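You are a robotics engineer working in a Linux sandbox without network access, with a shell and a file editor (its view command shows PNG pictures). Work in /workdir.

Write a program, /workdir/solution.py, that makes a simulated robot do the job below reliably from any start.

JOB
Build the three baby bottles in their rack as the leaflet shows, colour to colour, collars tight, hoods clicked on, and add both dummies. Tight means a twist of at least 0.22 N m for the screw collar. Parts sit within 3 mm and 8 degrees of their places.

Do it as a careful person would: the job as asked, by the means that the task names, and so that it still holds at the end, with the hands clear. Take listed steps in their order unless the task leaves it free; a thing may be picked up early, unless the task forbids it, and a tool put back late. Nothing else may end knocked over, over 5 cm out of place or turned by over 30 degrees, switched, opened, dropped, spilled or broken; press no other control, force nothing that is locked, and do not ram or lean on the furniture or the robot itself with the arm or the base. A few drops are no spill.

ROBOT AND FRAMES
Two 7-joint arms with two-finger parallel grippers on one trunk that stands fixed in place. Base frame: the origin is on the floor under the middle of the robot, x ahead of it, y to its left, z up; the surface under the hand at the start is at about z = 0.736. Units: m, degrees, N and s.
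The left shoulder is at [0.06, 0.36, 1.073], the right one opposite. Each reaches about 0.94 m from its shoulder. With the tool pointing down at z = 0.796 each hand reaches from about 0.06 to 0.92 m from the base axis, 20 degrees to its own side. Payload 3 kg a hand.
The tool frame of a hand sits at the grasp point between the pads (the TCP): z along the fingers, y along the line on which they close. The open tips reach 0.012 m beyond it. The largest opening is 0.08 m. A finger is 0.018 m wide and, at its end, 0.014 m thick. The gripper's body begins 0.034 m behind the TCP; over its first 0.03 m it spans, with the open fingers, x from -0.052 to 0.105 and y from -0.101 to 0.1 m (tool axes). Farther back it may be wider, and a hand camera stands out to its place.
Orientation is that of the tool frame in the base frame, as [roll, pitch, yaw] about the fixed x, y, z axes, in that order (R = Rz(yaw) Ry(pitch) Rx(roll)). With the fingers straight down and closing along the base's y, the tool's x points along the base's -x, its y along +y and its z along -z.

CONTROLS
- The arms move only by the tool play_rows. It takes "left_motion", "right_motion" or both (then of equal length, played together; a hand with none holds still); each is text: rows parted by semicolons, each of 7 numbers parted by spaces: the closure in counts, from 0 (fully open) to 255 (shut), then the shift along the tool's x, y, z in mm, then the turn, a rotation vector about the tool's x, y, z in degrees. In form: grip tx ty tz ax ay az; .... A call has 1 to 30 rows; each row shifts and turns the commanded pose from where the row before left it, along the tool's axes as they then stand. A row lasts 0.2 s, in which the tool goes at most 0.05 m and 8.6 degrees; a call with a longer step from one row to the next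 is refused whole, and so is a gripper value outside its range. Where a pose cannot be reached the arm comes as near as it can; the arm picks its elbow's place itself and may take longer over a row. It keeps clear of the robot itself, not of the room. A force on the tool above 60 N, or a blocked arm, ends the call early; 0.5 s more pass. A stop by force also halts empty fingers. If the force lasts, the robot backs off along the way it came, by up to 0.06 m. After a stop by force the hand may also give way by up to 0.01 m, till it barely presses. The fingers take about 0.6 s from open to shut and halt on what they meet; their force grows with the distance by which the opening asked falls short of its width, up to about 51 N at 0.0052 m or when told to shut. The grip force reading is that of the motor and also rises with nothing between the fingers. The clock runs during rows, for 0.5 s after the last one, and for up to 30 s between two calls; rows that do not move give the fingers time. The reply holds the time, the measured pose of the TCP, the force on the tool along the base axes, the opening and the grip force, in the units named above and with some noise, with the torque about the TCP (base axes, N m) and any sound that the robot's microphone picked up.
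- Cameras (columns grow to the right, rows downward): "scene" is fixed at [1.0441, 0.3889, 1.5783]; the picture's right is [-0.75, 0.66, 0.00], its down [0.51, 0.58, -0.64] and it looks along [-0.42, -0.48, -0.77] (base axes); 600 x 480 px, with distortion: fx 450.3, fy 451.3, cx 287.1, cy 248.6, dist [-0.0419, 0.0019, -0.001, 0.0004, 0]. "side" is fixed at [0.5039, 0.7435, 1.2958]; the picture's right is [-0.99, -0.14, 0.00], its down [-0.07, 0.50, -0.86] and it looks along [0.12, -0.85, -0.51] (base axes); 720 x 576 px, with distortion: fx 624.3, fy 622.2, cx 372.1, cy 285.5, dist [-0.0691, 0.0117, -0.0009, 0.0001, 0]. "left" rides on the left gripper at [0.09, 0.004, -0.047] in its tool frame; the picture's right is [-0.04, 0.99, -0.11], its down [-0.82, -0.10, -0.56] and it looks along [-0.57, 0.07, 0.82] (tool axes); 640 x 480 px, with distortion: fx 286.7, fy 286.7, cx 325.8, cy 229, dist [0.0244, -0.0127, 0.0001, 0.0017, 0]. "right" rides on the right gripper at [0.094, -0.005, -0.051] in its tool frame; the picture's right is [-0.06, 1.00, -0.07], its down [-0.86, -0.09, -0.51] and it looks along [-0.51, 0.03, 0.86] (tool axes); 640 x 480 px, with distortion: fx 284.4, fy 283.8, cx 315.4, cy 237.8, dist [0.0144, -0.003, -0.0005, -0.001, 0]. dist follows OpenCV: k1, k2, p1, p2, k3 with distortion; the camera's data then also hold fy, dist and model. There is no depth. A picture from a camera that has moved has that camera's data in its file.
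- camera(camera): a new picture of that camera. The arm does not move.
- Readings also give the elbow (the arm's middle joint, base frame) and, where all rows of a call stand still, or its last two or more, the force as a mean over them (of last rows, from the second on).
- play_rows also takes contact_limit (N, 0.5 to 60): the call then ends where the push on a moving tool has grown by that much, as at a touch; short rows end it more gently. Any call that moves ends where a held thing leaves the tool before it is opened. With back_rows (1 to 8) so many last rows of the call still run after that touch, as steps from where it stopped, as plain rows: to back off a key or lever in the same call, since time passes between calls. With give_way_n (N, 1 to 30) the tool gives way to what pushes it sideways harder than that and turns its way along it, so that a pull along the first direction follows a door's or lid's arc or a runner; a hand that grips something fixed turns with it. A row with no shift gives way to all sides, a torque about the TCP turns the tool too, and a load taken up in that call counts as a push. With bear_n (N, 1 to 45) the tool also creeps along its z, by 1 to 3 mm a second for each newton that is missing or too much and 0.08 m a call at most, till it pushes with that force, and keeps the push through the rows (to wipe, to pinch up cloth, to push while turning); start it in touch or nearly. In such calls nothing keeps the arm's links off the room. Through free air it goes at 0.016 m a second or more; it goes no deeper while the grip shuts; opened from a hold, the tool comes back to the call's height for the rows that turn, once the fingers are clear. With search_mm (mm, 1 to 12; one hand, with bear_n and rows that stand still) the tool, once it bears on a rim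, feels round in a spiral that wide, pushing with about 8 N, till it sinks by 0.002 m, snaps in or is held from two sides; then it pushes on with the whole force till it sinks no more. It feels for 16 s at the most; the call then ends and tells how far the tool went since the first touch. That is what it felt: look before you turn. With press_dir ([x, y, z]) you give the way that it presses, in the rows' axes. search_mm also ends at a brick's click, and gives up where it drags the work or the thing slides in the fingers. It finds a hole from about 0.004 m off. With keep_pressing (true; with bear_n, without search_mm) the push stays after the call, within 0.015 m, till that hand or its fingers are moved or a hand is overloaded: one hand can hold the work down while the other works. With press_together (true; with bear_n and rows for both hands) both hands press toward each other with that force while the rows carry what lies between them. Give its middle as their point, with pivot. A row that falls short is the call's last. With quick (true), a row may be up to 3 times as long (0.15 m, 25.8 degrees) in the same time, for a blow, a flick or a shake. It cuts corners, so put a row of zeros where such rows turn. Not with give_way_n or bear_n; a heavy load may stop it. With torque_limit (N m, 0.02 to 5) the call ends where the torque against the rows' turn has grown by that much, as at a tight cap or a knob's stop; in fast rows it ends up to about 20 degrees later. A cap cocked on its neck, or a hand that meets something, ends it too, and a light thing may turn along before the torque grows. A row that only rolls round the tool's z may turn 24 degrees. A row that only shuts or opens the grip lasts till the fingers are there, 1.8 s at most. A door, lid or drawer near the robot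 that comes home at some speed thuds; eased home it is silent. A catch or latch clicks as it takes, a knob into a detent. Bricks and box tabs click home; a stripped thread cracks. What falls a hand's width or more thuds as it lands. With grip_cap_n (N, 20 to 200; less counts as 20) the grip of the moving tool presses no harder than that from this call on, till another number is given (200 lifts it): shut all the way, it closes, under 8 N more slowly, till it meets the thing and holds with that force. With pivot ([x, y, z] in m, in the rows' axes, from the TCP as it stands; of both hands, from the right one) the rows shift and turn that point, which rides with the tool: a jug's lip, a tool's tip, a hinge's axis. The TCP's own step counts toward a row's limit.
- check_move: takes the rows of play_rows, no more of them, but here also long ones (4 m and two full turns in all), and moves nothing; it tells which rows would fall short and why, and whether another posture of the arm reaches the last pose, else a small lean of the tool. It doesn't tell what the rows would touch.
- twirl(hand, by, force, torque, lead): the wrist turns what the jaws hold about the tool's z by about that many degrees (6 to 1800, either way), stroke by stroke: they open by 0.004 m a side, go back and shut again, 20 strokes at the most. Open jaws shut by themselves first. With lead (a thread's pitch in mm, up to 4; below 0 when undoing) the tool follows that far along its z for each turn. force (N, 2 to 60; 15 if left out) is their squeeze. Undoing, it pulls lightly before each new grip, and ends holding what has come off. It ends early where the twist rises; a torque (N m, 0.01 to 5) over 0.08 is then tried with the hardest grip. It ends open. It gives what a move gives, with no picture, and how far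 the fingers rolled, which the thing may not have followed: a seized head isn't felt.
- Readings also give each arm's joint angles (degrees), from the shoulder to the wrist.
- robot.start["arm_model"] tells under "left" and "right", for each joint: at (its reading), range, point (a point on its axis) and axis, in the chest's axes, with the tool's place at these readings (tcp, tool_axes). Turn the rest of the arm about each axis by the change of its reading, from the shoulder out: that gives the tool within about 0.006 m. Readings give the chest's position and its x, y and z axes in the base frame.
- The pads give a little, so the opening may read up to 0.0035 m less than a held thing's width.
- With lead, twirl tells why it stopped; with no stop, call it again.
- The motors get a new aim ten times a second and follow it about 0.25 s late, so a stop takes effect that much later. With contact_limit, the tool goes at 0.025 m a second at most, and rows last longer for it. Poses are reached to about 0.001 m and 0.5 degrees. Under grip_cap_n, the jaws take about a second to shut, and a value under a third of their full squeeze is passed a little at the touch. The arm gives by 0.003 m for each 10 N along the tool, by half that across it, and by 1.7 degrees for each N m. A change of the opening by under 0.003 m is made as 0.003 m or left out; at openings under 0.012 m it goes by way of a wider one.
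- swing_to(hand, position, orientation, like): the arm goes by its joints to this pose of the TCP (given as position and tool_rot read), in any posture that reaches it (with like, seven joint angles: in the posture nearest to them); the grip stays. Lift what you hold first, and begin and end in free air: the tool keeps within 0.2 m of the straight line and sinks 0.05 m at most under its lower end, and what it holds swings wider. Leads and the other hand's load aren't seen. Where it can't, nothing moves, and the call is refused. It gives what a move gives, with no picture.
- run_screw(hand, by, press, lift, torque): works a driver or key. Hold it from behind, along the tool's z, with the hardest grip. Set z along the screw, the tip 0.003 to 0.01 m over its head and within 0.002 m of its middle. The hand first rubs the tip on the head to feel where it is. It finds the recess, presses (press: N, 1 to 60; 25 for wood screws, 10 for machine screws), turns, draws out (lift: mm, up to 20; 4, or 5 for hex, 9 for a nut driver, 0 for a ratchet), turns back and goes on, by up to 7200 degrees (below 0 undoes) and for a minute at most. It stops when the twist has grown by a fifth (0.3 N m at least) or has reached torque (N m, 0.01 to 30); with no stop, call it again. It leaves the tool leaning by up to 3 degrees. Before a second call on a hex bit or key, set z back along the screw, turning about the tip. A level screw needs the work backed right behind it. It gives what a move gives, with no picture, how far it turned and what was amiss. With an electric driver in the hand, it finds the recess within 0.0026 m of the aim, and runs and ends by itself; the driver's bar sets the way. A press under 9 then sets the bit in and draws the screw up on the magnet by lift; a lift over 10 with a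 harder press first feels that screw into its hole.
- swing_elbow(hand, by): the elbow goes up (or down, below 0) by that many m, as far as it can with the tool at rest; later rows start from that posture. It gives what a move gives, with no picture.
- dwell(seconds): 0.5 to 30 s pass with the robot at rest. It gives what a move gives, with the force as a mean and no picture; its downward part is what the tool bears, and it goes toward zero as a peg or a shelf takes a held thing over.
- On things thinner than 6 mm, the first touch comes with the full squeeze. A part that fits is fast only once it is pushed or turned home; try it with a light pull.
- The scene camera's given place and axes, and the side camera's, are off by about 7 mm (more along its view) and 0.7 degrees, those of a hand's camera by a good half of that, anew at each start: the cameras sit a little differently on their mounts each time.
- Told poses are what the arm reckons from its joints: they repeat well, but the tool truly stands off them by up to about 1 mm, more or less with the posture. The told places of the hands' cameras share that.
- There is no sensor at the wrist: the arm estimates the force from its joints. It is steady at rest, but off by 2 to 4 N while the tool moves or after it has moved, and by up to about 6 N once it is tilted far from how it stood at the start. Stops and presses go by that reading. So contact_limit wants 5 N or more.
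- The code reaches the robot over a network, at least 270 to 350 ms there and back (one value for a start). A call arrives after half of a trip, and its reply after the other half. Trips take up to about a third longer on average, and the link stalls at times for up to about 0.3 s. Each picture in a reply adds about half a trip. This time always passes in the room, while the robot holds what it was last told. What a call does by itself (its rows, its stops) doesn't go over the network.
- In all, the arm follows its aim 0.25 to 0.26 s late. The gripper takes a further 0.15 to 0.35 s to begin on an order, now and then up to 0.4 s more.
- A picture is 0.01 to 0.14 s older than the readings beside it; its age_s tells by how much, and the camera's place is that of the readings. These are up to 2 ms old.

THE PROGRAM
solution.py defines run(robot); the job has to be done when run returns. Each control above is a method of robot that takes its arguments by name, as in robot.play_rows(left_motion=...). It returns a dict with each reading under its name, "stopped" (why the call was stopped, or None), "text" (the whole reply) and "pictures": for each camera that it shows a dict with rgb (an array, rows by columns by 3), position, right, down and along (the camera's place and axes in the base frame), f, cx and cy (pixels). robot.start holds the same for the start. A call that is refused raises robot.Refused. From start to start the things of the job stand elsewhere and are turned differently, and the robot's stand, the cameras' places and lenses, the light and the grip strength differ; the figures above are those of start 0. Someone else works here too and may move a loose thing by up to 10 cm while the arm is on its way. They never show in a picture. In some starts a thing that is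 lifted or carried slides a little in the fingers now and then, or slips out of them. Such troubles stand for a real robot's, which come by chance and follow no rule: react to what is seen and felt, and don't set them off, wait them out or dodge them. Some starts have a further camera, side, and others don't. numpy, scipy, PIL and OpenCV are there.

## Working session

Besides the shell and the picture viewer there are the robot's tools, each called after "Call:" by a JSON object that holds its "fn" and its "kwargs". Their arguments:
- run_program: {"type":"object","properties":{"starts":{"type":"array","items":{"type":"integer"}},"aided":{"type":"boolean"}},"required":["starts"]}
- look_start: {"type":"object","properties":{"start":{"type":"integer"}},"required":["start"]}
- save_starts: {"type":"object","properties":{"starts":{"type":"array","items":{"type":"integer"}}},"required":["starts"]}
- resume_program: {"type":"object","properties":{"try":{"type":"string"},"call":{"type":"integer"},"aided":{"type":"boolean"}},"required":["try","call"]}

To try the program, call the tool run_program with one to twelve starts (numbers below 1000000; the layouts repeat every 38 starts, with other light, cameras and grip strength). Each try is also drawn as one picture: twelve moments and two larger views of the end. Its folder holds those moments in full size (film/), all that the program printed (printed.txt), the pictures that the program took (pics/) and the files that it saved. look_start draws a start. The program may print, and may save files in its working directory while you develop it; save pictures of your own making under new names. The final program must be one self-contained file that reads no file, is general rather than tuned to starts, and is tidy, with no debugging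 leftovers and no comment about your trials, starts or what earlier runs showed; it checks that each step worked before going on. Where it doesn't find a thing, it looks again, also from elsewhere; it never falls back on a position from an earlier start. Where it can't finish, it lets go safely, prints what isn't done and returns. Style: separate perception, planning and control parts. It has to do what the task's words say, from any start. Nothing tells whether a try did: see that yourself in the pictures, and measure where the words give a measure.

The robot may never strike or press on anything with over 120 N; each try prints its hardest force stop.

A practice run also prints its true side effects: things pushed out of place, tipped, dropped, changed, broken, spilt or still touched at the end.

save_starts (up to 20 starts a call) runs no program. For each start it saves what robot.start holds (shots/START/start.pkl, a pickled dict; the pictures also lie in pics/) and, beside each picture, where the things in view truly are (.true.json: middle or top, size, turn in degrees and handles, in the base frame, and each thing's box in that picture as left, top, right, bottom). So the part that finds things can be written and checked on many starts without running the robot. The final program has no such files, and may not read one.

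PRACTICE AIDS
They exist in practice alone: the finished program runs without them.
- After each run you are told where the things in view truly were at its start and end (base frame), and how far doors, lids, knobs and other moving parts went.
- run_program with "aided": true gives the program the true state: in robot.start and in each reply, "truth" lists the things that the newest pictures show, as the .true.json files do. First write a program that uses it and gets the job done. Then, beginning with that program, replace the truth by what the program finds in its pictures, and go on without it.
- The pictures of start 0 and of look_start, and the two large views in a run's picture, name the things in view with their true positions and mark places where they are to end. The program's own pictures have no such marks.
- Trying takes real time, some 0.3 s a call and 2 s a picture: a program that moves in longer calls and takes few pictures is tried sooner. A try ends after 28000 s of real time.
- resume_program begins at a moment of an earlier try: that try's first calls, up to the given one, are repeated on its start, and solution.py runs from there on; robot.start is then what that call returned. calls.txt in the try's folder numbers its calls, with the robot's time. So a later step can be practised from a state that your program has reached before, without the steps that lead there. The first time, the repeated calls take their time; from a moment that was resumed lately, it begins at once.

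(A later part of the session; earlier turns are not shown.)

```bash
cd /workdir; cat src/p1c_find.py
```

```text
def best_views(views, point, others=(), count=5):
    showing = [view for view in views if view.shows(point[None], others)[0]]
    return sorted(showing, key=lambda view: norm(view.eye - point))[:count]


def find_leaflet(chart, level):
    """The leaflet's two boards, from the gap that they leave in the bare table."""
    bare = chart.bare(level)
    beside = np.vstack([patch((5, 60), (215, 260)), patch((5, 60), (-260, -215))])
    foot = chart.best_place([(bare, patch((-30, -5), (-200, 200))), (bare, beside),
                             (-2 * bare, patch((5, 60), (-210, 210)))], range(-50, 51, 2), level)

    def build(values):
        return Body("leaflet", foot @ shift(*values[:2]) @ turn("z", values[2]) @ turn("y", -LEAFLET_LEAN), 1 + values[3])

    front = fit(build, [10, 10, 3, 0.08], chart.views, (20, 20, 12, 8, 4, 2))
    ridge = frame(apply(front.placing, [[305, 0, 0]])[0])
    return [front, front.moved(ridge @ turn("z", 180) @ np.linalg.inv(ridge))]


def find_strip(chart, level, scale):
    bare = chart.bare(level)
    pose = chart.best_place([(bare, border(140 * scale, 29 * scale)), (-bare, scale * patch((-137, 137), (-26, 26)))],
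                            range(0, 180, 3), level)
    views = best_views(chart.views, pose[:3, 3])
    return max((refine(Body("strip", pose @ turn("z", yaw), scale), [5, 5, 0, 0, 0, 2], views, (4, 3, 2, 1))
                for yaw in (0, 180)), key=lambda strip: edge_match(strip, views))


def centred(part, tilt, azimuth, point):
    """The tilted part with the middle of its coloured portion at the point."""
    part = replace(part, pose=turn("z", azimuth) @ turn("y", tilt))
    return part.moved(frame(point - part.points[np.isin(part.shape.paints, (OWN, PALE, part.colour))].mean(0)))


def resting(body, level):
    return body.moved(shift(z=level - body.points[:, 2].min()))


def attitudes(tilts, spacing):
    return [(tilt, azimuth) for tilt in tilts for azimuth in evenly(0, 360, spacing / (np.sin(np.radians(tilt)) + 1e-3))]


def best_pose(part, point, level, stance, views, others):
    """The likeness and pose of the part if it stands, lies or leans at the point."""
    if stance == "leans":
        guesses = [centred(part, *attitude, point) for attitude in attitudes(range(0, 181, 20), 20)]
        distance, lifts = 14, range(-15, 16, 5)
    else:
        tilts = [0] if stance == "stands" else FALLEN_TILTS[part.kind]
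        guesses = [resting(centred(part, *attitude, point), level) for attitude in attitudes(tilts, 14)]
        distance, lifts = 28 if part.kind == "bottle" else 18, (0, PLATE)
    ranked = sorted((slid(guess, distance, lifts, views, others) for guess in guesses), key=lambda entry: -entry[0])
    bodies = [ranked[0][1]]
    for score, guess in ranked[:3 + 3 * (stance == "leans")]:
        if score > max(0.1, 0.7 * ranked[0][0]):
            free = stance == "leans" or is_fallen(guess)
            bodies.append(refine(guess, [5, 5, 2 + 3 * free, *3 * [12 * free]], views, (3, 3, 2, 1)[not free:], others))
    return max(((likeness(body, views, others), body) for body in bodies), key=lambda entry: entry[0])


def is_fallen(body):
    return bool(5 < tilt_of(body.pose) < 175)


def gap_between(body, point):
    """How far the point lies outside the body."""
    ways = body.local(point) - body.shape.points
    nearest = norm(ways).argmin()
    return norm(ways[nearest]) * (unit(ways[nearest]) @ body.shape.normals[nearest] > -0.7)


def is_possible(body, level, views, others):
    """Whether the body rests on the table or on one of the others, and is not just a portion of one."""
    if any(gap_between(other, body.centre) < 4 for other in others if other.colour == body.colour or other.kind == "bottle"):
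        return False
    points = body.points
    if points[:, 2].min() < level + 5:
        return points[:, 2].min() > level - 8
    bearers = [other for other in others if any(gap_between(other, point) < 8 for point in points[::5])]
    return bool(bearers) and all(covers(body, other, views, others) for other in bearers if other.kind == "bottle")


def levelled(body):
    """The same turned part, spun about its axis until its y axis is level, and plumb if it nearly is."""
    axis, tilt = body.pose[:3, 2], tilt_of(body.pose)
    azimuth, tilt = (np.degrees(np.arctan2(axis[1], axis[0])), tilt) if is_fallen(body) else (0, 180 * (tilt > 90))
    turned = replace(body, pose=turn("z", azimuth) @ turn("y", tilt))
    return turned.moved(frame(body.centre - turned.centre))


def unexplained(peaks, colour, others):
    """The blobs of that colour which belong to none of the others; those that stand alone come first."""
    ranked = []
    for strength, point in peaks[colour][:60]:
        gaps = {other: gap_between(other, point) for other in others if other.kind not in ("strip", "rack")}
        near = [other for other in gaps if gaps[other] < 11]
        if not any(other.colour in (colour, ANY) or other.kind == "bottle" and gaps[other] < 4 for other in near):
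            ranked.append((strength * (0.6 if near else 1), point))
    return [point for _, point in sorted(ranked, key=lambda entry: -entry[0])]


def find_parts(wanted, chart, level, known):
    """Those of the wanted parts that the chart's views show, beside the known things."""
    wanted, found, matches = list(wanted), [], []
    peaks = chart.peaks(level, {part.colour for part in wanted})
    for stance, count, doubt, needed in (("stands", 20, 0, 0.42), ("lies", 6, 0.03, 0.42), ("leans", 3, 0.08, CONVINCING)):
        others = known + found
        for part in {part.name: part for part in wanted}.values():
            points = [point for point in unexplained(peaks, part.colour, others) if stance == "leans" or point[2] < level + 90]
            for point in points[:count]:
                views = best_views(chart.views, point, [other for other in others if other.kind == "leaflet"])
                if len(views) > 1:
                    score, body = best_pose(part, point, level, stance, views, others)
                    matches.append((score - doubt, body, views))
        for score, body, views in sorted(matches, key=lambda match: -match[0]):
            same = [part for part in wanted if part.name == body.name]
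            apart = all(norm(body.centre - other.centre) > 25 for other in found)
            if same and score > needed and apart and is_possible(body, level, views, known + found):
                wanted.remove(same[0])
                found.append(levelled(body))
                note("found", body.name, body.centre, tilt_of(body.pose), score, stance, true_off(body, np.eye(4)))  # dev
    return found


def find_walls(chart, level):
    """Points on the walls that may rise behind the table's far and left edges."""
    patches, _ = ndimage.label(ndimage.binary_opening(chart.bare(level) > 0.5, iterations=2))
    table = chart.cells[patches == np.bincount(patches[patches > 0]).argmax()]
    corners = cv2.convexHull(np.float32(table))[:, 0]
    return np.array([(*(start + share * (end - start)), level + height)
                     for start, end in zip(corners, np.roll(corners, -1, 0)) if unit(end - start) @ [-1, 1] > 0.3
                     for share in evenly(0, 1, 30 / norm(end - start)) for height in range(15, 600, 30)])


@dataclass(eq=False)
class Step:
    """One part to add: its place on the rack and the steps that it rests on."""
    kind: str
    colour: int
    spot: tuple
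    below: list
    label: str
    placed: bool = False
    done: bool = False


def leaflet_steps():
    steps = []
    for kind in ("bottle", "vent", "teat", "collar", "hood"):
        for colour, spot in RINGS.items():
            steps.append(Step(kind, PAINTS.get(kind, colour), spot, [step for step in steps if step.spot == spot],
                              f"the {kind} at the {COLOUR_NAMES[colour]}ring"))
    return steps + [Step("dummy", PINK, spot, [], f"dummy {number}") for number, spot in enumerate(POSTS, 1)]


class Scene:
    """What is where, as far as the pictures have shown it."""

    def __init__(self, middle):
        self.middle, self.level = middle, TABLE_LEVEL
        self.steps, self.rack, self.leaflet, self.strip, self.loose = leaflet_steps(), None, [], None, []
        self.walls, self.free_spots = np.zeros((0, 3)), np.zeros((0, 2))

    def seat(self, step):
        """The step's part as it sits once it is in place."""
        height = THREAD_START if step.kind == "collar" and not step.done else SEAT_HEIGHTS[step.kind]
        place = apply(self.rack.placing, [(*step.spot[:2], height)])[0]
        return Body(step.kind, frame(place), self.rack.scale, step.colour)

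    def built(self, but=()):
        return [self.seat(step) for step in self.steps if step.placed and step not in but]

    def bodies(self, but=()):
        bodies = [self.rack, self.strip, *self.leaflet, *self.loose]
        return [body for body in bodies if body and body not in but] + self.built(but)

    def parts_for(self, step):
        return [part for part in self.loose if (part.kind, part.colour) == (step.kind, step.colour)]

    def foreseen(self, step, offset=(0, 0, 0)):
        """The scene when that step is due, without the loose parts and with the rack slid by the offset."""
        scene = copy.copy(self)
        scene.steps, scene.loose, scene.rack = leaflet_steps(), [], self.rack.moved(frame(offset))
        for earlier in scene.steps[:self.steps.index(step)]:
            earlier.placed = earlier.done = True
        return scene

    def missing(self):
        parts = [self.seat(step) for step in self.steps if not step.placed]
        for body in self.loose:
            parts.remove(next(part for part in parts if part.name == body.name))
        return parts

    def chart(self, views):
        return Chart(views, (660, self.middle + 40), (480, 740))

    def find_rack(self, views):
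        """Balances the cameras' colours and finds the rack and the leaflet; tells whether the rack is there."""
        cameras = list(dict.fromkeys(view.camera for view in views))
        table = patch((450, 900), (-400, 450))[::3] + [0, self.middle, self.level]
        for camera in cameras:
            shades = np.vstack([view.colours(table[view.shows(table)]) for view in views if view.camera is camera])
            camera.balance(np.median(shades[shades.min(1) >= np.percentile(shades.min(1), 88)], 0), shades)
        for view in views:
            view.develop()
        chart = self.chart(views)
        rack = calibrate(spot_rack(chart, self.level), views, cameras)
        note("rack", rack.centre, rack.scale, likeness(rack, best_views(views, rack.centre)))  # dev
        if likeness(rack, best_views(views, rack.centre)) < CONVINCING:
            return False
        self.rack, self.level = rack, rack.pose[2, 3]
        self.leaflet, self.walls = find_leaflet(chart, self.level), find_walls(chart, self.level)
        return True

    def take_stock(self, views):
        """Calibrates the cameras for good and finds all the other things."""
        self.rack = calibrate(self.rack, views, list(dict.fromkeys(view.camera for view in views)))
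        self.level = self.rack.pose[2, 3]
        for view in views:
            view.develop()
        chart = self.chart(views)
        self.strip = find_strip(chart, self.level, self.rack.scale)
        inland = ndimage.binary_erosion(ndimage.binary_fill_holes(chart.bare(self.level) > 0.5), iterations=15)
        self.free_spots = chart.cells[::4, ::4][inland[::4, ::4]]
        self.loose = find_parts(self.missing(), chart, self.level, self.bodies())

    def update(self, views):
        """Forgets what these views don't bear out, and seeks all that is missing in them."""
        chart = self.chart(views)
        if len(best_views(views, self.rack.centre)) > 1 and not self.track_rack(views):
            before = self.rack
            self.rack = replace(spot_rack(chart, self.level), scale=before.scale)
            if not self.track_rack(views):
                self.rack = before
        for part in list(self.loose):
            showing = best_views(views, part.centre, self.bodies(but=[part]))
            if len(showing) > 1:
                self.track(part, showing)
        self.review(views)
        self.loose += find_parts(self.missing(), chart, self.level, self.bodies())

    def review(self, views):
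        """Checks the top part on each place in the rack, and whether a missing part has landed on its seat."""
        for step in self.steps[::-1]:
            seat = self.seat(step)
            on_top = all(lower.placed for lower in step.below) and not any(
                upper.placed for upper in self.steps if step in upper.below)
            showing = best_views(views, seat.at(seat.shape.height), self.bodies(but=[step, *step.below]))
            if on_top and len(showing) > 1 and (step.placed or seat.name in [part.name for part in self.missing()]):
                seen = self.sighting(step, showing)
                step.placed = self.is_seated(step, seen)
                step.done = step.placed and step.done
                if seen and not step.placed:
                    self.loose.append(seen)

    def is_seated(self, step, seen):
        if not seen:
            return False
        offset = seen.centre - self.seat(step).centre
        low, high = (-3.5, 3.5) if step.done else {"collar": (-9, 4), "hood": (-3.5, 8)}.get(step.kind, (-3.5, 3.5))
        return bool(norm(offset[:2]) < 4 and low < offset[2] < high and tilt_of(seen.pose) < 7)

    def track_rack(self, views, held=()):
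        """Follows the rack; it counts as pushed aside only if that is plain to see."""
        others = [*self.bodies(but=[self.rack]), *held]
        near = refine(self.rack, [1.5, 1.5, 1, 0, 0, 0.5], views, (2.5, 1.5, 0.7, 0.7), others)
        far = refine(self.rack, [8, 8, 1, 0, 0, 4], views, (8, 5, 3, 1.5, 0.7, 0.7), others)
        rack = far if likeness(far, views, others) > likeness(near, views, others) + 0.04 else near
        note(" rack", step_between(self.rack.pose, rack.pose)[[0, 1, 2, 5]], likeness(rack, views, others), "far" * (rack is far))  # dev
        if likeness(rack, views, others) < CONVINCING:
            return False
        self.rack = rack
        return True

    def track(self, part, views):
        """The loose part as these views show it; if they don't, it is forgotten."""
        self.loose.remove(part)
        others, swing = self.bodies(), 8 * is_fallen(part)
        seen = refine(part, [5, 5, 1, swing, swing, swing], views, (4, 2, 1, 0.5), others)
        note(" track", part.name, seen.centre - part.centre, tilt_of(seen.pose), likeness(seen, views, others))  # dev
        if likeness(seen, views, others) < CONVINCING:
            return None
        self.loose.append(levelled(seen))
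        return self.loose[-1]

    def held(self, part, view):
        """The part as it lies between the fingers, or None; it counts as shifted only if that is plain to see."""
        pads = frame(apply(view.tool, [[0, 0, 6]])[0], part.pose[:3, :3])
        sags, best, seen = (0, 5, 11, -5, 20), 0, None
        for doubt, spread, guesses in ((0, [0.1, 2, 1, 0.3, 0.1, 0], [(0, 0)]),
                                       (0.05, [0.1, 2, 4, 0.3, 0.1, 0], itertools.product(sags, [0])),
                                       (0.12, [4, 2, 4, 3, 12, 0], itertools.product(sags, (0, -15, 15)))):
            for sag, swing in guesses if best < 0.45 else ():
                guess = part.moved(pads @ turn("y", swing) @ np.linalg.inv(pads) @ shift(z=-sag))
                body = refine(guess, spread, [view], (4, 2.5, 1.5, 0.8, 0.4)[not doubt:], about=pads)
                score = likeness(body, [view]) - doubt
                if score > best:
                    best, seen = score, body
        note(" held", part.name, *((seen.centre - part.centre) @ view.tool[:3, :3], np.degrees(seen.pose[:3, 2] - part.pose[:3, 2]) @ view.tool[:3, :2], best, true_off(seen, view.tool))) if seen else None  # dev
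        return seen if best > 0.18 else None

    def aim(self, step, view, held=()):
        """Where the step's part belongs, going by the rack and by the part that it fits on; else None."""
        if not self.track_rack([view], held):
            return None
        seat = self.seat(step)
        if not step.below:
            return seat
        guide = next(lower for lower in step.below if lower.kind == GUIDES[step.kind])
        expected, others = self.seat(guide), [*self.bodies(but=[guide]), *held]
        seen = refine(expected, [1, 1, 0, 0, 0, 0], [view], (2, 1, 0.5), others)
        note(" aim", guide.kind, (seen.centre - expected.centre) @ view.tool[:3, :3], likeness(seen, [view], others), edge_match(seen, [view], others), true_off(seen, view.tool))  # dev
        return seat.moved(frame(seen.centre - expected.centre)) if edge_match(seen, [view], others) > 0.25 else seat

    def sighting(self, step, views):
        """The step's part as it is seen on or near its seat, or None."""
        seat, others = self.seat(step), self.bodies(but=[step])
        bodies = [refine(seat.moved(shift(z=rise)), [3, 3, 3, 6, 6, 0], views, (3, 2, 1, 0.5), others) for rise in (0, 6, -6)]
        seen = max(bodies, key=lambda body: likeness(body, views, others) + 0.04 * (body is bodies[0]))
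        note(" sight", seat.name, seen.centre - seat.centre, tilt_of(seen.pose), likeness(seen, views, others), true_off(seen, np.eye(4)))  # dev
        if likeness(seen, views, others) < 0.2:
            return None
        beneath = step.below[-1:]
        others = self.bodies(but=[step, *beneath])
        return levelled(seen) if all(covers(seen, self.seat(lower), views, others) for lower in beneath) else None
```

```bash
cd /workdir; cat src/p0_head.py src/p1a_shapes.py src/p2a_arm.py
```

```text
"""Builds three baby bottles in their rack and adds both dummies.

Lengths are in mm, angles in degrees and poses are 4 x 4 matrices in the base frame.
The file runs from shapes over perception, planning and control to the job itself.
"""
import copy
import itertools
from dataclasses import dataclass, replace
from functools import cache, cached_property, partial

import cv2
import numpy as np
from scipy import ndimage
from scipy.spatial.transform import Rotation


class Setback(Exception):
    """A step did not work out; the job looks again and tries anew."""


# ----------------------------------------------------------------------------------------------
# Geometry (all of it also takes stacks of poses)
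# ----------------------------------------------------------------------------------------------

def norm(vectors):
    return np.linalg.norm(vectors, axis=-1)


def unit(vectors):
    return vectors / (norm(vectors)[..., None] + 1e-12)


def frame(position=(0, 0, 0), rotation=np.eye(3)):
    position, rotation = np.asarray(position, float), np.asarray(rotation, float)
    pose = np.zeros(np.broadcast_shapes(position.shape[:-1], rotation.shape[:-2]) + (4, 4))
    pose[..., :3, :3], pose[..., :3, 3], pose[..., 3, 3] = rotation, position, 1
    return pose


def shift(x=0, y=0, z=0):
    return frame(np.stack(np.broadcast_arrays(x, y, z), -1))


def rotation(vector):
    return Rotation.from_rotvec(vector, degrees=True).as_matrix()


def turn(axis, angle):
    return frame(rotation=rotation(np.multiply.outer(angle, np.eye(3)["xyz".index(axis)])))


def motion(step):
    """The pose change given by a shift and a rotation vector."""
    return frame(step[..., :3], rotation(step[..., 3:]))


def step_between(start, end):
    """The shift and rotation vector, in the axes of start, that lead to end."""
    change = np.linalg.inv(start) @ end
    return np.concatenate([change[..., :3, 3], Rotation.from_matrix(change[..., :3, :3]).as_rotvec(degrees=True)], -1)


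def apply(pose, points):
    return np.asarray(points, float) @ np.swapaxes(pose[..., :3, :3], -1, -2) + pose[..., None, :3, 3]


def squared_up(axes):
    left, _, right = np.linalg.svd(axes)
    return left @ right


def tilt_of(pose):
    return np.degrees(np.arccos(np.clip(pose[..., 2, 2], -1, 1)))


def combinations(*values):
    return np.array(list(itertools.product(*values)), float).T


DOWN = frame(rotation=np.diag([-1, 1, -1]))


# ----------------------------------------------------------------------------------------------
# Shapes
# ----------------------------------------------------------------------------------------------

BLUE, GREEN, YELLOW, ORANGE, PINK, GREY, WHITE, TABLE, PALE, DARK, OWN, ANY = range(12)
COLOUR_NAMES = {BLUE: "blue ", GREEN: "green ", YELLOW: "yellow "}


def revolve(radial, axial, angles):
    return np.stack(np.broadcast_arrays(radial * np.cos(angles), radial * np.sin(angles), axial), -1)


def evenly(start, end, spacing, least=1):
    count = max(least, round(abs(end - start) / spacing))
    return start + (np.arange(count) + 0.5) * (end - start) / count


class Lathe:
    """A turned solid, given by corners (radius, height, paint up to the next corner)."""

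    def __init__(self, corners, at=(0, 0, 0)):
        self.at, corners = np.array(at, float), np.array(corners, float)
        self.starts, self.sides = corners[:-1, :2], np.diff(corners[:, :2], axis=0)
        normals = unit(self.sides[:, ::-1] * [1, -1])
        creases, skin, self.flanks = [], [], []
        for index, (start, side, normal) in enumerate(zip(self.starts, self.sides, normals)):
            if index:
                angles = evenly(0, 2 * np.pi, 2.5 / start[0], 12)
                creases.append(np.stack([self.at + revolve(*start, angles), revolve(1, 0, angles + np.pi / 2),
                                         revolve(*normals[index - 1], angles), revolve(*normal, angles)], 1))
            if abs(normal[0]) > 0.15:
                self.flanks += [(*(start + share * side), *normal) for share in evenly(0, 1, 2.5 / norm(side))]
            for share in evenly(0, 1, 5 / norm(side)):
                radius, height = start + share * side
                angles = evenly(0, 2 * np.pi, 5 / radius, 6)
                skin.append(np.column_stack([self.at + revolve(radius, height, angles), revolve(*normal, angles),
                                             np.full(len(angles), corners[index, 2])]))
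        self.creases, self.skin, self.flanks = np.concatenate(creases), np.concatenate(skin), np.array(self.flanks)

    def grazed(self, eye):
        """Points and tangents where the line of sight grazes the round flanks."""
        eye = eye - self.at
        radius, height, outward, upward = self.flanks.T
        cosine = (radius - upward * (eye[2] - height) / outward) / (norm(eye[:2]) + 1e-9)
        radius, height, outward, upward = self.flanks[abs(cosine) < 1].T
        angles = np.arctan2(eye[1], eye[0]) + np.outer([-1, 1], np.arccos(cosine[abs(cosine) < 1]))
        return np.stack([self.at + revolve(radius, height, angles), revolve(-upward, outward, angles)], 2).reshape(-1, 2, 3)

    def hides(self, points, eye):
        rays, points = unit(eye - points), points - self.at
        rise = np.where(abs(self.sides[:, 1]) < 0.01, 0.01, self.sides[:, 1])
        slope = self.sides[:, 0] / rise
        radius, growth = self.starts[:, 0] + slope * (points[:, 2:] - self.starts[:, 1]), slope * rays[:, 2:]
        square = (rays[:, :2] ** 2).sum(1, keepdims=True) - growth ** 2 + 1e-12
        linear = (points[:, :2] * rays[:, :2]).sum(1, keepdims=True) - radius * growth
        root = linear ** 2 - square * ((points[:, :2] ** 2).sum(1, keepdims=True) - radius ** 2)
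        way = (np.multiply.outer([-1, 1], np.sqrt(abs(root))) - linear) / square
        share = (points[:, 2:] + way * rays[:, 2:] - self.starts[:, 1]) / rise
        return ((root > 0) & (way > 0.5) & (abs(share - 0.5) <= 0.5)).any((0, 2))


class Block:
    """A cuboid, given by its spans along x, y and z."""

    def __init__(self, *spans, paint=ANY):
        self.spans, self.paint = np.sort(np.array(spans, float)), paint
        self.corners = combinations(*self.spans).T

    def grid(self, fixed, spacing):
        return combinations(*[[span[fixed[axis]]] if axis in fixed else evenly(*span, spacing)
                              for axis, span in enumerate(self.spans)]).T

    @cached_property
    def creases(self):
        axes = np.eye(3)
        return np.concatenate([
            np.stack(np.broadcast_arrays(self.grid({one: first, other: second}, 6), axes[3 - one - other],
                                         (2 * first - 1) * axes[one], (2 * second - 1) * axes[other]), 1)
            for one, other in ((0, 1), (0, 2), (1, 2)) for first in (0, 1) for second in (0, 1)])

    @cached_property
    def skin(self):
        return np.array([(*point, *((2 * end - 1) * np.eye(3)[axis]), self.paint)
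                         for axis in range(3) for end in (0, 1) for point in self.grid({axis: end}, 12)])

    def grazed(self, eye):
        return np.zeros((0, 2, 3))

    def hides(self, points, eye):
        ways = np.sort((self.spans - points[..., None]) / (unit(eye - points)[..., None] + 1e-12))
        enters, leaves = ways[..., 0].max(1), ways[..., 1].min(1)
        return (leaves > np.maximum(enters, 0.5)) & (enters < norm(eye - points))

    def distance(self, points):
        beyond = abs(points - self.spans.mean(1)) - np.diff(self.spans)[:, 0] / 2
        return norm(np.maximum(beyond, 0)) + np.minimum(beyond.max(-1), 0)


class Shape:
    def __init__(self, *solids):
        self.solids = solids
        self.creases = np.concatenate([solid.creases for solid in solids])
        self.sharp = (self.creases[:, 2] * self.creases[:, 3]).sum(1) < 0.82
        skin = np.concatenate([solid.skin for solid in solids])
        self.points, self.normals, self.paints = skin[:, :3], skin[:, 3:6], skin[:, 6].astype(int)
        self.height, self.radius = self.creases[:, 0, 2].max(), norm(self.creases[:, 0, :2]).max()

    def hides(self, points, eye):
        return np.any([solid.hides(points, eye) for solid in self.solids], 0)

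    def outline(self, eye):
        """Pairs of points, 0.1 mm apart, along all the edges that the eye can see."""
        facing = np.einsum("nkj,nj->nk", self.creases[:, 2:], eye - self.creases[:, 0]) > 0
        shown = np.where(self.sharp, facing.any(1), facing[:, 0] ^ facing[:, 1])
        edges = np.concatenate([self.creases[shown, :2]] + [solid.grazed(eye) for solid in self.solids])
        edges = edges[~self.hides(edges[:, 0], eye)]
        return np.stack([edges[:, 0], edges[:, 0] + 0.1 * edges[:, 1]])


def tube(outer, inner, height, paint, at):
    return Lathe([(outer + 0.5, 0, ANY), (outer, 0, paint), (outer, height, paint), (inner, height, ANY),
                  (inner, 0, ANY), (inner - 0.5, 0, ANY)], at)


PLATE = 6.3
RINGS = {BLUE: (-90, 21, PLATE), GREEN: (0, 21, PLATE), YELLOW: (90, 21, PLATE)}
POSTS = [(-45, -33, PLATE), (45, -33, PLATE)]
LEAFLET_LEAN = 62
SHAPES = {
    "bottle": Shape(Lathe([(0, 0, ANY), (25, 0, ANY), (25, 80, ANY), (23, 86.1, ANY), (17.7, 90.3, ANY),
                           (17.6, 104.5, ANY), (14.7, 104.5, ANY), (14.7, 90, ANY)]),
                    Lathe([(25, 49.2, ANY), (25.1, 49.2, OWN), (25.1, 75.9, ANY), (25, 75.9, ANY)])),
    "vent": Shape(Lathe([(0, 0, ANY), (4.7, 0, PALE), (4.8, 39, PALE), (13.8, 39, PALE), (13.9, 44.5, ANY),
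                         (16.9, 44.7, ANY), (16.9, 47.9, PALE), (6.3, 47.9, PALE), (6.4, 58.3, ANY),
                         (5, 60.2, PALE), (0, 60.4, ANY)])),
    "teat": Shape(Lathe([(0, 0, ORANGE), (17.3, 0, ANY), (17.3, 1.8, ORANGE), (12.6, 1.8, ORANGE),
                         (12.6, 10.4, ORANGE), (10.5, 17.1, ORANGE), (5.2, 24.1, ORANGE), (5.9, 31, ORANGE),
                         (4.2, 36.3, ORANGE), (0, 36.8, ANY)])),
    "collar": Shape(Lathe([(0, 0, DARK), (18, 0.1, ANY), (18, 0, OWN), (22.4, 0, OWN), (22.4, 16.5, OWN),
                           (19.4, 17.3, OWN), (19.4, 24.1, OWN), (13.2, 24.1, ANY), (13.2, 24, DARK), (0, 24, ANY)])),
    "hood": Shape(Lathe([(0, 0, DARK), (19.7, 0.1, ANY), (19.7, 0, OWN), (22.4, 0, OWN), (22.4, 16.6, OWN),
                         (20.5, 30.1, OWN), (15, 37.3, OWN), (0, 37.3, ANY)])),
    "dummy": Shape(Lathe([(0, 0, ORANGE), (3.1, 0, ORANGE), (5.3, 2.1, ORANGE), (6.6, 6.9, ORANGE),
                          (4.4, 18.5, ORANGE), (5.8, 25.4, PINK), (19.3, 25.4, PINK), (20.5, 26.9, PINK),
                          (19.3, 27.8, PINK), (8.3, 29.5, PALE), (8.3, 39.2, PALE), (6.6, 42.4, PALE),
                          (0, 42.4, ANY)])),
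    "rack": Shape(Block((-127.3, 127.3), (-60.4, 60.4), (2, PLATE), paint=WHITE),
                  *[tube(29.8, 25.7, 20.7, colour, at) for colour, at in RINGS.items()],
                  *[tube(10.9, 7.2, 28.2, ANY, at) for at in POSTS]),
    "strip": Shape(Block((-137.5, 137.5), (-27.6, 27.6), (0, 3.7)),
                   *[tube(8.7, 5.7, 40.5, ANY, (x, 0, 3.7)) for x in (-114, -57, 0)],
                   *[tube(10.8, 7.1, 29, ANY, (x, 0, 3.7)) for x in (57, 114)]),
    "leaflet": Shape(Block((0, 305), (-216, 216), (-0.5, 0), paint=WHITE)),
}
PAINTS = {"vent": GREY, "teat": ORANGE, "dummy": PINK}
SEAT_HEIGHTS = {"bottle": 6.8, "vent": 67, "teat": 115.7, "collar": 100.3, "hood": 119, "dummy": 9.8}
THREAD_START, THREAD_PITCH = 106.6, 4
SOFT = {"teat": 0.717, "hood": 0.94}  # what a grip leaves of their width, at least
BULGE = np.array([-0.27, 1, 0.1])  # how a squashed part's three sizes go with its width
GUIDES = {"vent": "bottle", "teat": "vent", "collar": "bottle", "hood": "collar"}  # what each part centres on
FALLEN_TILTS = {"bottle": (90, 180), "vent": (75, 132, 180), "teat": (110,), "collar": (90, 111, 180),
                "hood": (90, 113, 180), "dummy": (61, 131, 180)}


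def hand_blocks(gap):
    """The finger tips, finger roots, palm, housing, camera and wrist in the tool frame."""
    fingers = [Block((-width, width), (side * gap / 2, side * (gap / 2 + thickness)), span)
               for width, thickness, span in ((9, 14, (-10, 12)), (11, 27, (-34, -10))) for side in (-1, 1)]
    return fingers + [Block((-20, 20), (-103, 103), (-60, -34)), Block((-25, 25), (-104, 104), (-100, -60)),
                      Block((-33, 33), (-104, 104), (-145, -100)), Block((-53, -25), (-16, 16), (-84, -41)),
                      Block((25, 80), (-8, 8), (-90, -55)), Block((68, 112), (-24, 24), (-76, -31)),
                      Block((-46, 46), (-46, 46), (-260, -110))]


@dataclass(eq=False)
class Body:
    kind: str
    pose: np.ndarray
    scale: float = 1.0
    colour: int = ANY
    squash: float = 1.0  # what a grip leaves of its width along y

    @property
    def stretch(self):
        return self.scale * self.squash ** BULGE

    @property
    def shape(self):
        return SHAPES[self.kind]

    @property
    def name(self):
        return COLOUR_NAMES.get(self.colour, "") + self.kind

    @property
    def placing(self):
        return self.pose * [*self.stretch, 1]

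    @property
    def centre(self):
        return self.at(self.shape.height / 2)

    @property
    def size(self):
        return self.scale * np.hypot(self.shape.radius, self.shape.height / 2)

    @property
    def points(self):
        return apply(self.placing, self.shape.points)

    def at(self, height):
        return self.pose[:3, 3] + self.scale * height * self.pose[:3, 2]

    def local(self, points):
        return (points - self.pose[:3, 3]) @ self.pose[:3, :3] / self.stretch

    def hides(self, points, eye):
        hidden = norm(np.cross(unit(points - eye), self.centre - eye)) < self.size
        if hidden.any():
            hidden[hidden] = self.shape.hides(self.local(points[hidden]), self.local(eye))
        return hidden

    def moved(self, change):
        return replace(self, pose=change @ self.pose)


# ----------------------------------------------------------------------------------------------
# Planning
# ----------------------------------------------------------------------------------------------

HOVER, DRAG = 60, 50
TOP_GRIPS = {"bottle": (93.5, 35.2), "vent": (50.2, 12.7), "teat": (4, 25.2), "collar": (7.5, 44.8),
             "hood": (7, 44.8), "dummy": (31, 16.6)}  # how far down the finger tips go, and the width there
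COLLAR_TOP, RING = (19.5, 38.8), (6, 59.6)  # the same for turning a collar and for sliding the rack
SIDE_GRIPS = {"bottle": [(50, 50)], "vent": [(46, 33.8), (12, 9.4)], "teat": [(4, 34.6)], "collar": [(9, 44.8)],
              "hood": [(12, 44.8)], "dummy": [(27, 41), (7, 13.2)]}  # the same for a fallen part
RELEASE_TILTS = {"bottle": {0: 0, 10: 30, 90: 300}, "vent": {0: 0, 72: 150}, "teat": {0: 0, 20: 20, 38: 60, 105: 300},
                 "collar": {0: 0, 18: 20, 34: 50, 100: 300}, "hood": {0: 0, 15: 20, 28: 50, 100: 300},
                 "dummy": {0: 0, 64: 150}}  # the tilts at which a part may be let go on the table, and their costs
ENTRIES = {"bottle": 21, "vent": 45, "teat": 13, "collar": 46, "hood": 35, "dummy": 25}  # how deep each goes in
FOREARM = Block((-380, 55), (-120, 120), (-58, 58))


class Arm:
    """Kinematics of one arm, with its elbow kept upright."""

    def __init__(self, start, side):
        model = start["arm_model"][side]
        chest = frame(1000 * np.array(start["chest position"]), squared_up(np.array(start["chest axes"]).T))
        self.at = np.array(model["at"])
        self.points = apply(chest, 1000 * np.array(model["point"]))
        self.axes = unit(np.array(model["axis"]) @ chest[:3, :3].T)
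        self.tool = chest @ frame(1000 * np.array(model["tcp"]), squared_up(np.array(model["tool_axes"]).T))
        self.shoulder = self.points[0]
        self.low, self.high = np.array(model["range"]).T + [[15], [-15]]
        self.low[3], self.low[5] = 42, 14  # a straight elbow or wrist makes the arm swing about
        self.high[3] += 9
        self.missed = []  # poses that the arm has turned out not to reach

    def forward(self, joints):
        """Tool poses, joint points and joint axes for rows of joint angles."""
        link, points, axes = frame(np.zeros((len(joints), 3))), [], []
        for point, axis, angle in zip(self.points, self.axes, (joints - self.at).T):
            points.append(link[:, :3, :3] @ point + link[:, :3, 3])
            axes.append(link[:, :3, :3] @ axis)
            spin = rotation(angle[:, None] * axis)
            link = link @ frame(point - spin @ point, spin)
        return link @ self.tool, np.stack(points, 1), np.stack(axes, 1)

    def solve(self, poses):
        """Joint angles for the poses, and by how many degrees they keep off the limits."""
        out = poses[:, :3, 3] - 200 * poses[:, :3, 2] - self.shoulder
        joints = np.tile([0.0, 20, 0, 100, 0, 60, -45], (len(poses), 1))
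        joints[:, 0] = np.degrees(np.arctan2(out[:, 1], out[:, 0])) * self.axes[0, 2]
        for _ in range(20):
            tool, points, axes = self.forward(joints)
            twist = Rotation.from_matrix(poses[:, :3, :3] @ tool[:, :3, :3].transpose(0, 2, 1)).as_rotvec()
            error = np.hstack([(poses[:, :3, 3] - tool[:, :3, 3]) / 200, twist])
            slopes = np.concatenate([np.cross(axes, tool[:, None, :3, 3] - points) / 200, axes], 2)
            slopes[:, 2] = 0
            damped = slopes.transpose(0, 2, 1) @ slopes + 1e-3 * np.eye(6)
            joints += np.degrees(slopes @ np.linalg.solve(damped, error[..., None]))[..., 0].clip(-30, 30)
            joints[:, 6] = (joints[:, 6] + 225) % 360 - 225
            joints[:, [3, 5]] = np.maximum(joints[:, [3, 5]], self.low[[3, 5]] - 8)
        off_other_shoulder = norm(points[:, 4, :2] - self.shoulder[:2] * [1, -1])
        spare = np.minimum(np.minimum(joints - self.low, self.high - joints).min(1), (off_other_shoulder - 310) / 4)
        for missed in self.missed:
            spare[norm(step_between(missed, poses) * [1, 1, 0.3, 3, 3, 3]) < 50] = -90
        return joints, np.where(norm(error) < 0.003, spare, -90)

    def forearm(self, joints):
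        """Frames at the wrist, with x along the forearm and y along the wrist's hinge."""
        _, points, axes = self.forward(joints)
        along = unit(points[:, 4] - points[:, 3])
        upward = unit(np.cross(along, axes[:, 5]))
        return frame(points[:, 4], np.stack([along, np.cross(upward, along), upward], -1))

    def sweep(self, start, end):
        """Tool poses, close together, along the even joint motion between two postures."""
        joints = np.linspace(start, end, 2 + int(abs(end - start).max() / 2))
        return self.forward(joints)[0], joints

    def drawn_in(self, pose, least=-3):
        """The pose, brought toward the shoulder as far as it takes to reach it."""
        inward = unit((self.shoulder - pose[:3, 3]) * [1, 1, 0])
        poses = frame(np.outer([*range(0, 300, 10), *range(-10, -150, -10)], inward)) @ pose
        return poses[np.argmax(self.solve(poses)[1] > least)]
```

```bash
cd /workdir; cat src/p1b_view.py
```

```text
# ----------------------------------------------------------------------------------------------
# Perception
# ----------------------------------------------------------------------------------------------

CHROMAS = np.float32([(-0.46, -0.29), (-0.22, 0.33), (0.4, 0.45), (0.39, 0.27), (0.23, -0.1), (-0.11, -0.045),
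                      (0, 0), (-0.32, -0.03)])  # from BLUE to TABLE, under white light
CONVINCING = 0.28  # the likeness from which a thing counts as seen
FINGER, OUTSIDE = 1, 2  # what may cover a pixel
TABLE_LEVEL = 738  # only a first guess; the rack tells the true height


def camera_pose(picture):
    return frame(1000 * np.array(picture["position"]),
                 squared_up(np.array([picture["right"], picture["down"], picture["along"]]).T))


def chroma(rgb):
    """Hue and saturation as a point in a plane."""
    return rgb @ np.float32([[1, 0], [-0.5, 0.866], [-0.5, -0.866]]) / (rgb.max(-1, keepdims=True) + 8)


def sample(image, pixels):
    count = pixels.size // 2
    sheet = np.resize(np.float32(pixels), (count // 64 + 1, 64, 2))
    values = cv2.remap(image, sheet, None, cv2.INTER_CUBIC, borderMode=cv2.BORDER_REPLICATE)
    return values.reshape(-1, 3)[:count].reshape(pixels.shape[:-1] + (3,))


class Camera:
    """A hand camera; its true mount and its colour cast are measured on the rack."""

    def __init__(self, picture, tool):
        self.told_mount = self.mount = np.linalg.inv(tool) @ camera_pose(picture)
        self.focal = np.array([picture["f"], picture.get("fy", picture["f"])])
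        self.middle = np.array([picture["cx"], picture["cy"]])
        self.distortion = np.array(picture.get("dist", np.zeros(5)))
        self.size = np.array(picture["rgb"].shape[1::-1])
        self.gains, self.chromas = np.ones(3, np.float32), CHROMAS.copy()

    def balance(self, white, table):
        self.gains = np.float32(white.mean() / white)
        shades = chroma(table * self.gains)
        self.chromas[TABLE] = np.median(shades[shades[:, 0] <= np.percentile(shades[:, 0], 50)], 0)

    def classify(self, image):
        """For each pixel, how likely each colour from BLUE to DARK is, from 0 to 255."""
        steps = np.arange(-100, 101) / 100
        likelihood = np.exp(-norm(combinations(steps, steps).T[:, None] - self.chromas) / 0.025)
        chances = likelihood / (likelihood.sum(1, keepdims=True) + 3e-5)
        chances = np.column_stack([chances, chances[:, GREY] + chances[:, WHITE]]).reshape(201, 201, -1)
        shade, value = np.int32(100.5 + 100 * chroma(image * self.gains)), image.max(-1)
        dark = (2.5 - 4 * value / np.median(value)).clip(0, 1)
        return np.dstack([np.uint8(255 * chances)[shade[..., 0], shade[..., 1]], np.uint8(255 * dark)])

    def project(self, points):
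        flat = points[..., :2] / np.maximum(points[..., 2:], 1)
        square = np.minimum((flat ** 2).sum(-1, keepdims=True), 2.5)
        radial, skew = self.distortion[:2], self.distortion[[3, 2]]
        stretch = 1 + square * (radial[0] + square * radial[1]) + 2 * (flat.clip(-2, 2) @ skew)[..., None]
        return (flat * stretch + square * skew) * self.focal + self.middle


def edge_layers(image):
    """For each pixel, how clearly an edge runs in each of twelve directions, from 0 to 255."""
    right, down = (cv2.Sobel(image, -1, *order, scale=0.25) for order in ((1, 0), (0, 1)))
    xx, xy, yy = (product.sum(-1) for product in (right * right, right * down, down * down))
    layers, grain = [], 25 + 3 * np.median(xx + yy)
    for cosine, sine in np.float32(revolve(1, 0, np.arange(12) * np.pi / 12)[:, :2]):
        along = xx * cosine ** 2 + 2 * xy * cosine * sine + yy * sine ** 2
        layers.append(np.uint8(255 * ((xx + yy - 4 * along) / (xx + yy + 2 * along + grain)).clip(0, 1)))
    return np.dstack(layers)


class View:
    def __init__(self, camera, picture, gap):
        self.camera, self.gap, self.fingers = camera, gap, hand_blocks(gap)[:5]
        self.tool = camera_pose(picture) @ np.linalg.inv(camera.told_mount)
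        self.image = cv2.GaussianBlur(np.float32(picture["rgb"]), (0, 0), 0.7)
        self.edges = edge_layers(self.image)
        self.develop()

    def develop(self):
        """Works out what depends on the camera's calibration: the colours, and what the fingers cover."""
        self.paints = self.camera.classify(self.image)
        self.covered = np.pad(np.zeros(self.camera.size[::-1] - 8, np.uint8), 4, constant_values=OUTSIDE)
        for block in self.fingers:
            corners = apply(np.linalg.inv(self.camera.mount), combinations(*(block.spans + [-1, 1])).T)
            cv2.fillConvexPoly(self.covered[4:-4, 4:-4], cv2.convexHull(np.int32(self.camera.project(corners) - 4)), FINGER)

    @property
    def pose(self):
        return self.tool @ self.camera.mount

    @property
    def eye(self):
        return self.pose[:3, 3]

    def project(self, points):
        pose = self.pose
        return self.camera.project((points - pose[:3, 3]) @ pose[:3, :3])

    def cells(self, pixels):
        cells = (pixels + 0.5).clip(0, self.camera.size - 1).astype(int)
        return cells[..., 1], cells[..., 0]

    def shows(self, points, others=()):
        cover = self.covered[self.cells(self.project(points))]
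        shown, in_hand = cover == 0, (cover == FINGER) & (norm(points - self.tool[:3, 3]) < 45)
        if in_hand.any():
            local = apply(np.linalg.inv(self.tool), points[in_hand])
            shown[in_hand] = ~np.any([block.hides(local, self.camera.mount[:3, 3]) for block in self.fingers], 0)
        for other in others:
            shown[shown] = ~other.hides(points[shown], self.eye)
        return shown

    def colours(self, points):
        return sample(self.image, self.project(points)).clip(0)

    def pixels_per_mm(self, point):
        return self.camera.focal[0] / max(30, (point - self.eye) @ self.pose[:3, 2])

    def outline(self, body, others):
        outline = body.shape.outline(body.local(self.eye))
        return outline[:, self.shows(apply(body.placing, outline[0]), others)]

    def edges_along(self, outline, slide=0):
        """For each outline point, slid by that many pixels: how clearly the picture has that edge, from 0 to 1."""
        pixels, ahead = self.project(outline)
        directions = np.round(np.arctan2(*(ahead - pixels).T[::-1]) * 12 / np.pi).astype(int) % 12
        return self.edges[(*self.cells(pixels + slide), directions)] / np.float32(255)

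    def edges_near(self, outline, reach):
        """For each outline point: the nearest edge in the picture, its normal and its weight."""
        pixels, ahead = self.project(outline)
        along = unit(ahead - pixels)
        normals = along[:, ::-1] * [1, -1]
        offsets = np.arange(-np.ceil(2 * reach + 1.5), np.ceil(2 * reach + 1.5) + 0.1, 0.5)
        line = pixels[:, None] + offsets[:, None] * normals[:, None]
        profile = sum(sample(self.image, line + aside * along[:, None]) for aside in (-1, 0, 1)) / 3
        slope = norm(profile[:, 2:] - profile[:, :-2])
        before, here, after = slope[:, :-2], slope[:, 1:-1], slope[:, 2:]
        merit = (here >= before) * (here > after) * here / (here + 8) * np.exp(-(offsets[2:-2] / reach) ** 2 / 2)
        best = np.arange(len(pixels)), merit.argmax(1)
        bend = np.minimum(before[best] - 2 * here[best] + after[best], -1e-3)
        offset = offsets[2:-2][best[1]] + (0.25 * (before[best] - after[best]) / bend).clip(-0.5, 0.5)
        return pixels + offset[:, None] * normals, normals, (merit[best] > 0) / (1 + 36 / (here[best] ** 2 + 1e-6))


def fit(build, spread, views, reaches, others=()):
    """The body build(values) whose outline lies best on the pictures' edges.

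    The values are expected within about +-spread; reaches tells, round by round, how far to seek an edge.
    """
    spread = np.array(spread, float)
    values, nudges = np.zeros(len(spread)), np.diag(spread)[spread > 0]
    for reach in reaches:
        body, sights, trust, width = build(values), [], [], []
        for view in views:
            outline = view.outline(body, others)
            if outline.shape[1] > 8:
                pixels = max(1, reach * view.pixels_per_mm(body.centre))
                edges, normals, weights = view.edges_near(apply(body.placing, outline), pixels)
                sights.append((view, outline[0], edges, normals))
                trust.extend(weights)
                width.extend([pixels / 2] * len(weights))
        if not sights:
            break

        def misses(trial):
            placing = build(trial).placing
            return np.concatenate([((view.project(apply(placing, points)) - edges) * normals).sum(1)
                                   for view, points, edges, normals in sights])

        miss = misses(values)
        slopes = np.array([misses(values + nudge / 100) - miss for nudge in nudges]) * 100
        step = np.zeros(len(nudges))
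        for _ in range(4):
            weighted = slopes * trust / (1 + ((miss + step @ slopes) / width) ** 2)
            step = -np.linalg.solve(weighted @ slopes.T + 5 * np.eye(len(step)),
                                    weighted @ miss + 5 * values[spread > 0] / spread[spread > 0])
        values = values + step @ nudges
    return build(values)


def refine(body, spread, views, reaches, others=(), about=None):
    """Fits the body's pose; spread bounds its shifts and turns in the frame 'about' (else round its centre)."""
    about = frame(body.centre) if about is None else about
    back = np.linalg.inv(about)
    return fit(lambda values: body.moved(about @ motion(values) @ back), spread, views, reaches, others)


def edge_match(body, views, others=(), shifts=np.zeros(3)):
    """The share of the body's outline that runs along edges in the pictures."""
    right, total = 0, 20
    for view in views:
        outline = apply(body.placing, view.outline(body, others))
        slide = view.project(body.centre + shifts) - view.project(body.centre)
        right += view.edges_along(outline, slide[..., None, :]).sum(-1)
        total += outline.shape[1]
    return right / total


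def covers(body, beneath, views, others):
    """Whether the edges that only the body has show more clearly than those which it would hide on the thing beneath."""
    own, hidden = [0], [0]
    for view in views:
        upper, lower = (apply(thing.placing, view.outline(thing, [other for other in others if other is not thing]))
                        for thing in (body, beneath))
        apart = norm(view.project(upper[0])[:, None] - view.project(lower[0])) > 2 * view.pixels_per_mm(body.centre)
        own.extend(view.edges_along(upper[:, apart.all(1)]))
        hidden.extend(view.edges_along(lower[:, apart.all(0) & body.hides(lower[0], view.eye)]))
    note(" covers", body.name, np.mean(own), np.mean(hidden))  # dev
    return np.mean(own) > 1.2 * np.mean(hidden)


def paint_match(body, views, others=(), shifts=np.zeros(3)):
    """The share of the body's visible skin that has its proper colour; small patches count for more."""
    right, total, points = 0, 1e-6, body.points
    paints = np.where(body.shape.paints == OWN, body.colour, body.shape.paints)
    for view in views:
        facing = (body.shape.normals * unit(body.local(view.eye) - body.shape.points)).sum(1)
        seen = np.flatnonzero((facing > 0.1) & (paints != ANY))
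        seen = seen[view.shows(points[seen], [body, *others])]
        weights = facing[seen] / np.sqrt(np.bincount(paints[seen], facing[seen])[paints[seen]] + 3)
        slide = view.project(body.centre + shifts) - view.project(body.centre)
        right += view.paints[(*view.cells(view.project(points[seen]) + slide[..., None, :]), paints[seen])] @ weights
        total += 255 * weights.sum()
    return right / total


def likeness(body, views, others=(), shifts=np.zeros(3)):
    weight = 0.5 if body.kind == "bottle" else 1  # its band is see-through and pales when seen aslant
    return edge_match(body, views, others, shifts) * paint_match(body, views, others, shifts) ** weight


def slid(body, distance, lifts, views, others=()):
    """The likeness and the body after it is slid, and raised by one of the lifts, to where it matches best."""
    steps = np.arange(-distance, distance + 0.1, 2)
    shifts = combinations(steps, steps, lifts).T
    scores = likeness(body, views, others, shifts)
    return scores.max(), body.moved(frame(shifts[scores.argmax()]))


class Chart:
    """What several views agree on over a patch of the table."""
    CELL = 5

    def __init__(self, views, middle, half_sizes):
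        self.views = views
        self.cells = np.stack(np.meshgrid(*[at + np.arange(-half, half + 1, self.CELL)
                                            for at, half in zip(middle, half_sizes)], indexing="ij"), -1)

    def votes(self, level):
        """For each cell at that height: the votes for each colour, and how many views cast them."""
        points = np.insert(self.cells.reshape(-1, 2), 2, level, 1)
        votes, voters = np.zeros((len(points), DARK + 1)), np.zeros(len(points))
        for view in self.views:
            shown = np.flatnonzero(norm(points - view.eye) < 640)
            shown = shown[view.shows(points[shown])]
            votes[shown] += view.paints[view.cells(view.project(points[shown]))] / 255
            voters[shown] += 1
        return votes.reshape(self.cells.shape[:2] + (-1,)), voters.reshape(self.cells.shape[:2] + (1,))

    def colours(self, level):
        votes, voters = self.votes(level)
        return votes / (voters + 0.5)

    def bare(self, level):
        """1 where some view has seen the bare table."""
        votes, voters = self.votes(level)
        return (votes[..., TABLE] / (0.6 + 0.25 * voters[..., 0])).clip(0, 1)

    def best_place(self, marks, yaws, level):
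        """The pose at which the marks (layer, points) gather the most."""
        best = []
        for yaw in yaws:
            score = 0
            for layer, points in marks:
                stencil = np.zeros((121, 121))
                np.add.at(stencil, tuple(np.int32(apply(turn("z", yaw), points)[:, :2].T / self.CELL + 60.5)), 1)
                score = score + cv2.filter2D(layer, -1, stencil / len(points), borderType=cv2.BORDER_CONSTANT)
            best.append((score.max(), yaw, *self.cells.reshape(-1, 2)[score.argmax()]))
        _, yaw, x, y = max(best)
        return shift(x, y, level) @ turn("z", yaw)

    def peaks(self, level, colours):
        """For each of these colours, the strength and place of its blobs, the strongest first."""
        heights = level + np.arange(8, 165, 11)
        volume, peaks = np.stack([self.colours(height) for height in heights], 2) if colours else None, {}
        for colour in colours:
            blobs = ndimage.gaussian_filter(volume[..., colour], (2.2, 2.2, 0.4) if colour <= YELLOW else (1.5, 1.5, 0.4))
            tops = np.argwhere((blobs == ndimage.maximum_filter(blobs, (7, 7, 5))) & (blobs > 0.18))
            peaks[colour] = sorted(((blobs[row, column, layer], np.append(self.cells[row, column], heights[layer]))
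                                    for row, column, layer in tops), key=lambda peak: -peak[0])
        return peaks


def patch(x_span, y_span):
    return combinations(evenly(*x_span, 5), evenly(*y_span, 5), [0]).T


def border(half_length, half_width):
    points = patch((-half_length - 15, half_length + 15), (-half_width - 15, half_width + 15))
    return points[(abs(points[:, :2]) > [half_length, half_width]).any(1)]


def spot_rack(chart, level):
    plate, rings = chart.colours(level + PLATE), chart.colours(level + 20)
    marks = [(rings[..., colour], at + revolve(np.array([[24], [28], [32]]), 0, np.arange(40) / 6.37).reshape(-1, 3))
             for colour, at in RINGS.items()]
    marks += [(plate[..., WHITE], patch((-115, 115), (-55, -10))), (plate[..., TABLE], border(135, 66))]
    return Body("rack", chart.best_place(marks, range(0, 360, 5), level))


def resized(body, values):
    return replace(body, pose=body.pose @ shift(*values[:3]) @ turn("z", values[3]), scale=body.scale + values[4])


def calibrate(rack, views, cameras):
    """Fits the rack's pose and size together with the cameras' mounts."""
    def build(values):
        for camera, change in zip(cameras, values[5:].reshape(-1, 6)):
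            camera.mount = camera.told_mount @ motion(change)
        return resized(rack, values)

    return fit(build, [10, 10, 10, 4, 0.06] + [4, 4, 6, 0.5, 0.5, 0.5] * len(cameras),
               [view for view in views if norm(view.eye - rack.centre) < 540], (9, 9, 6, 6, 4, 3, 2, 1.5, 1, 1))
```

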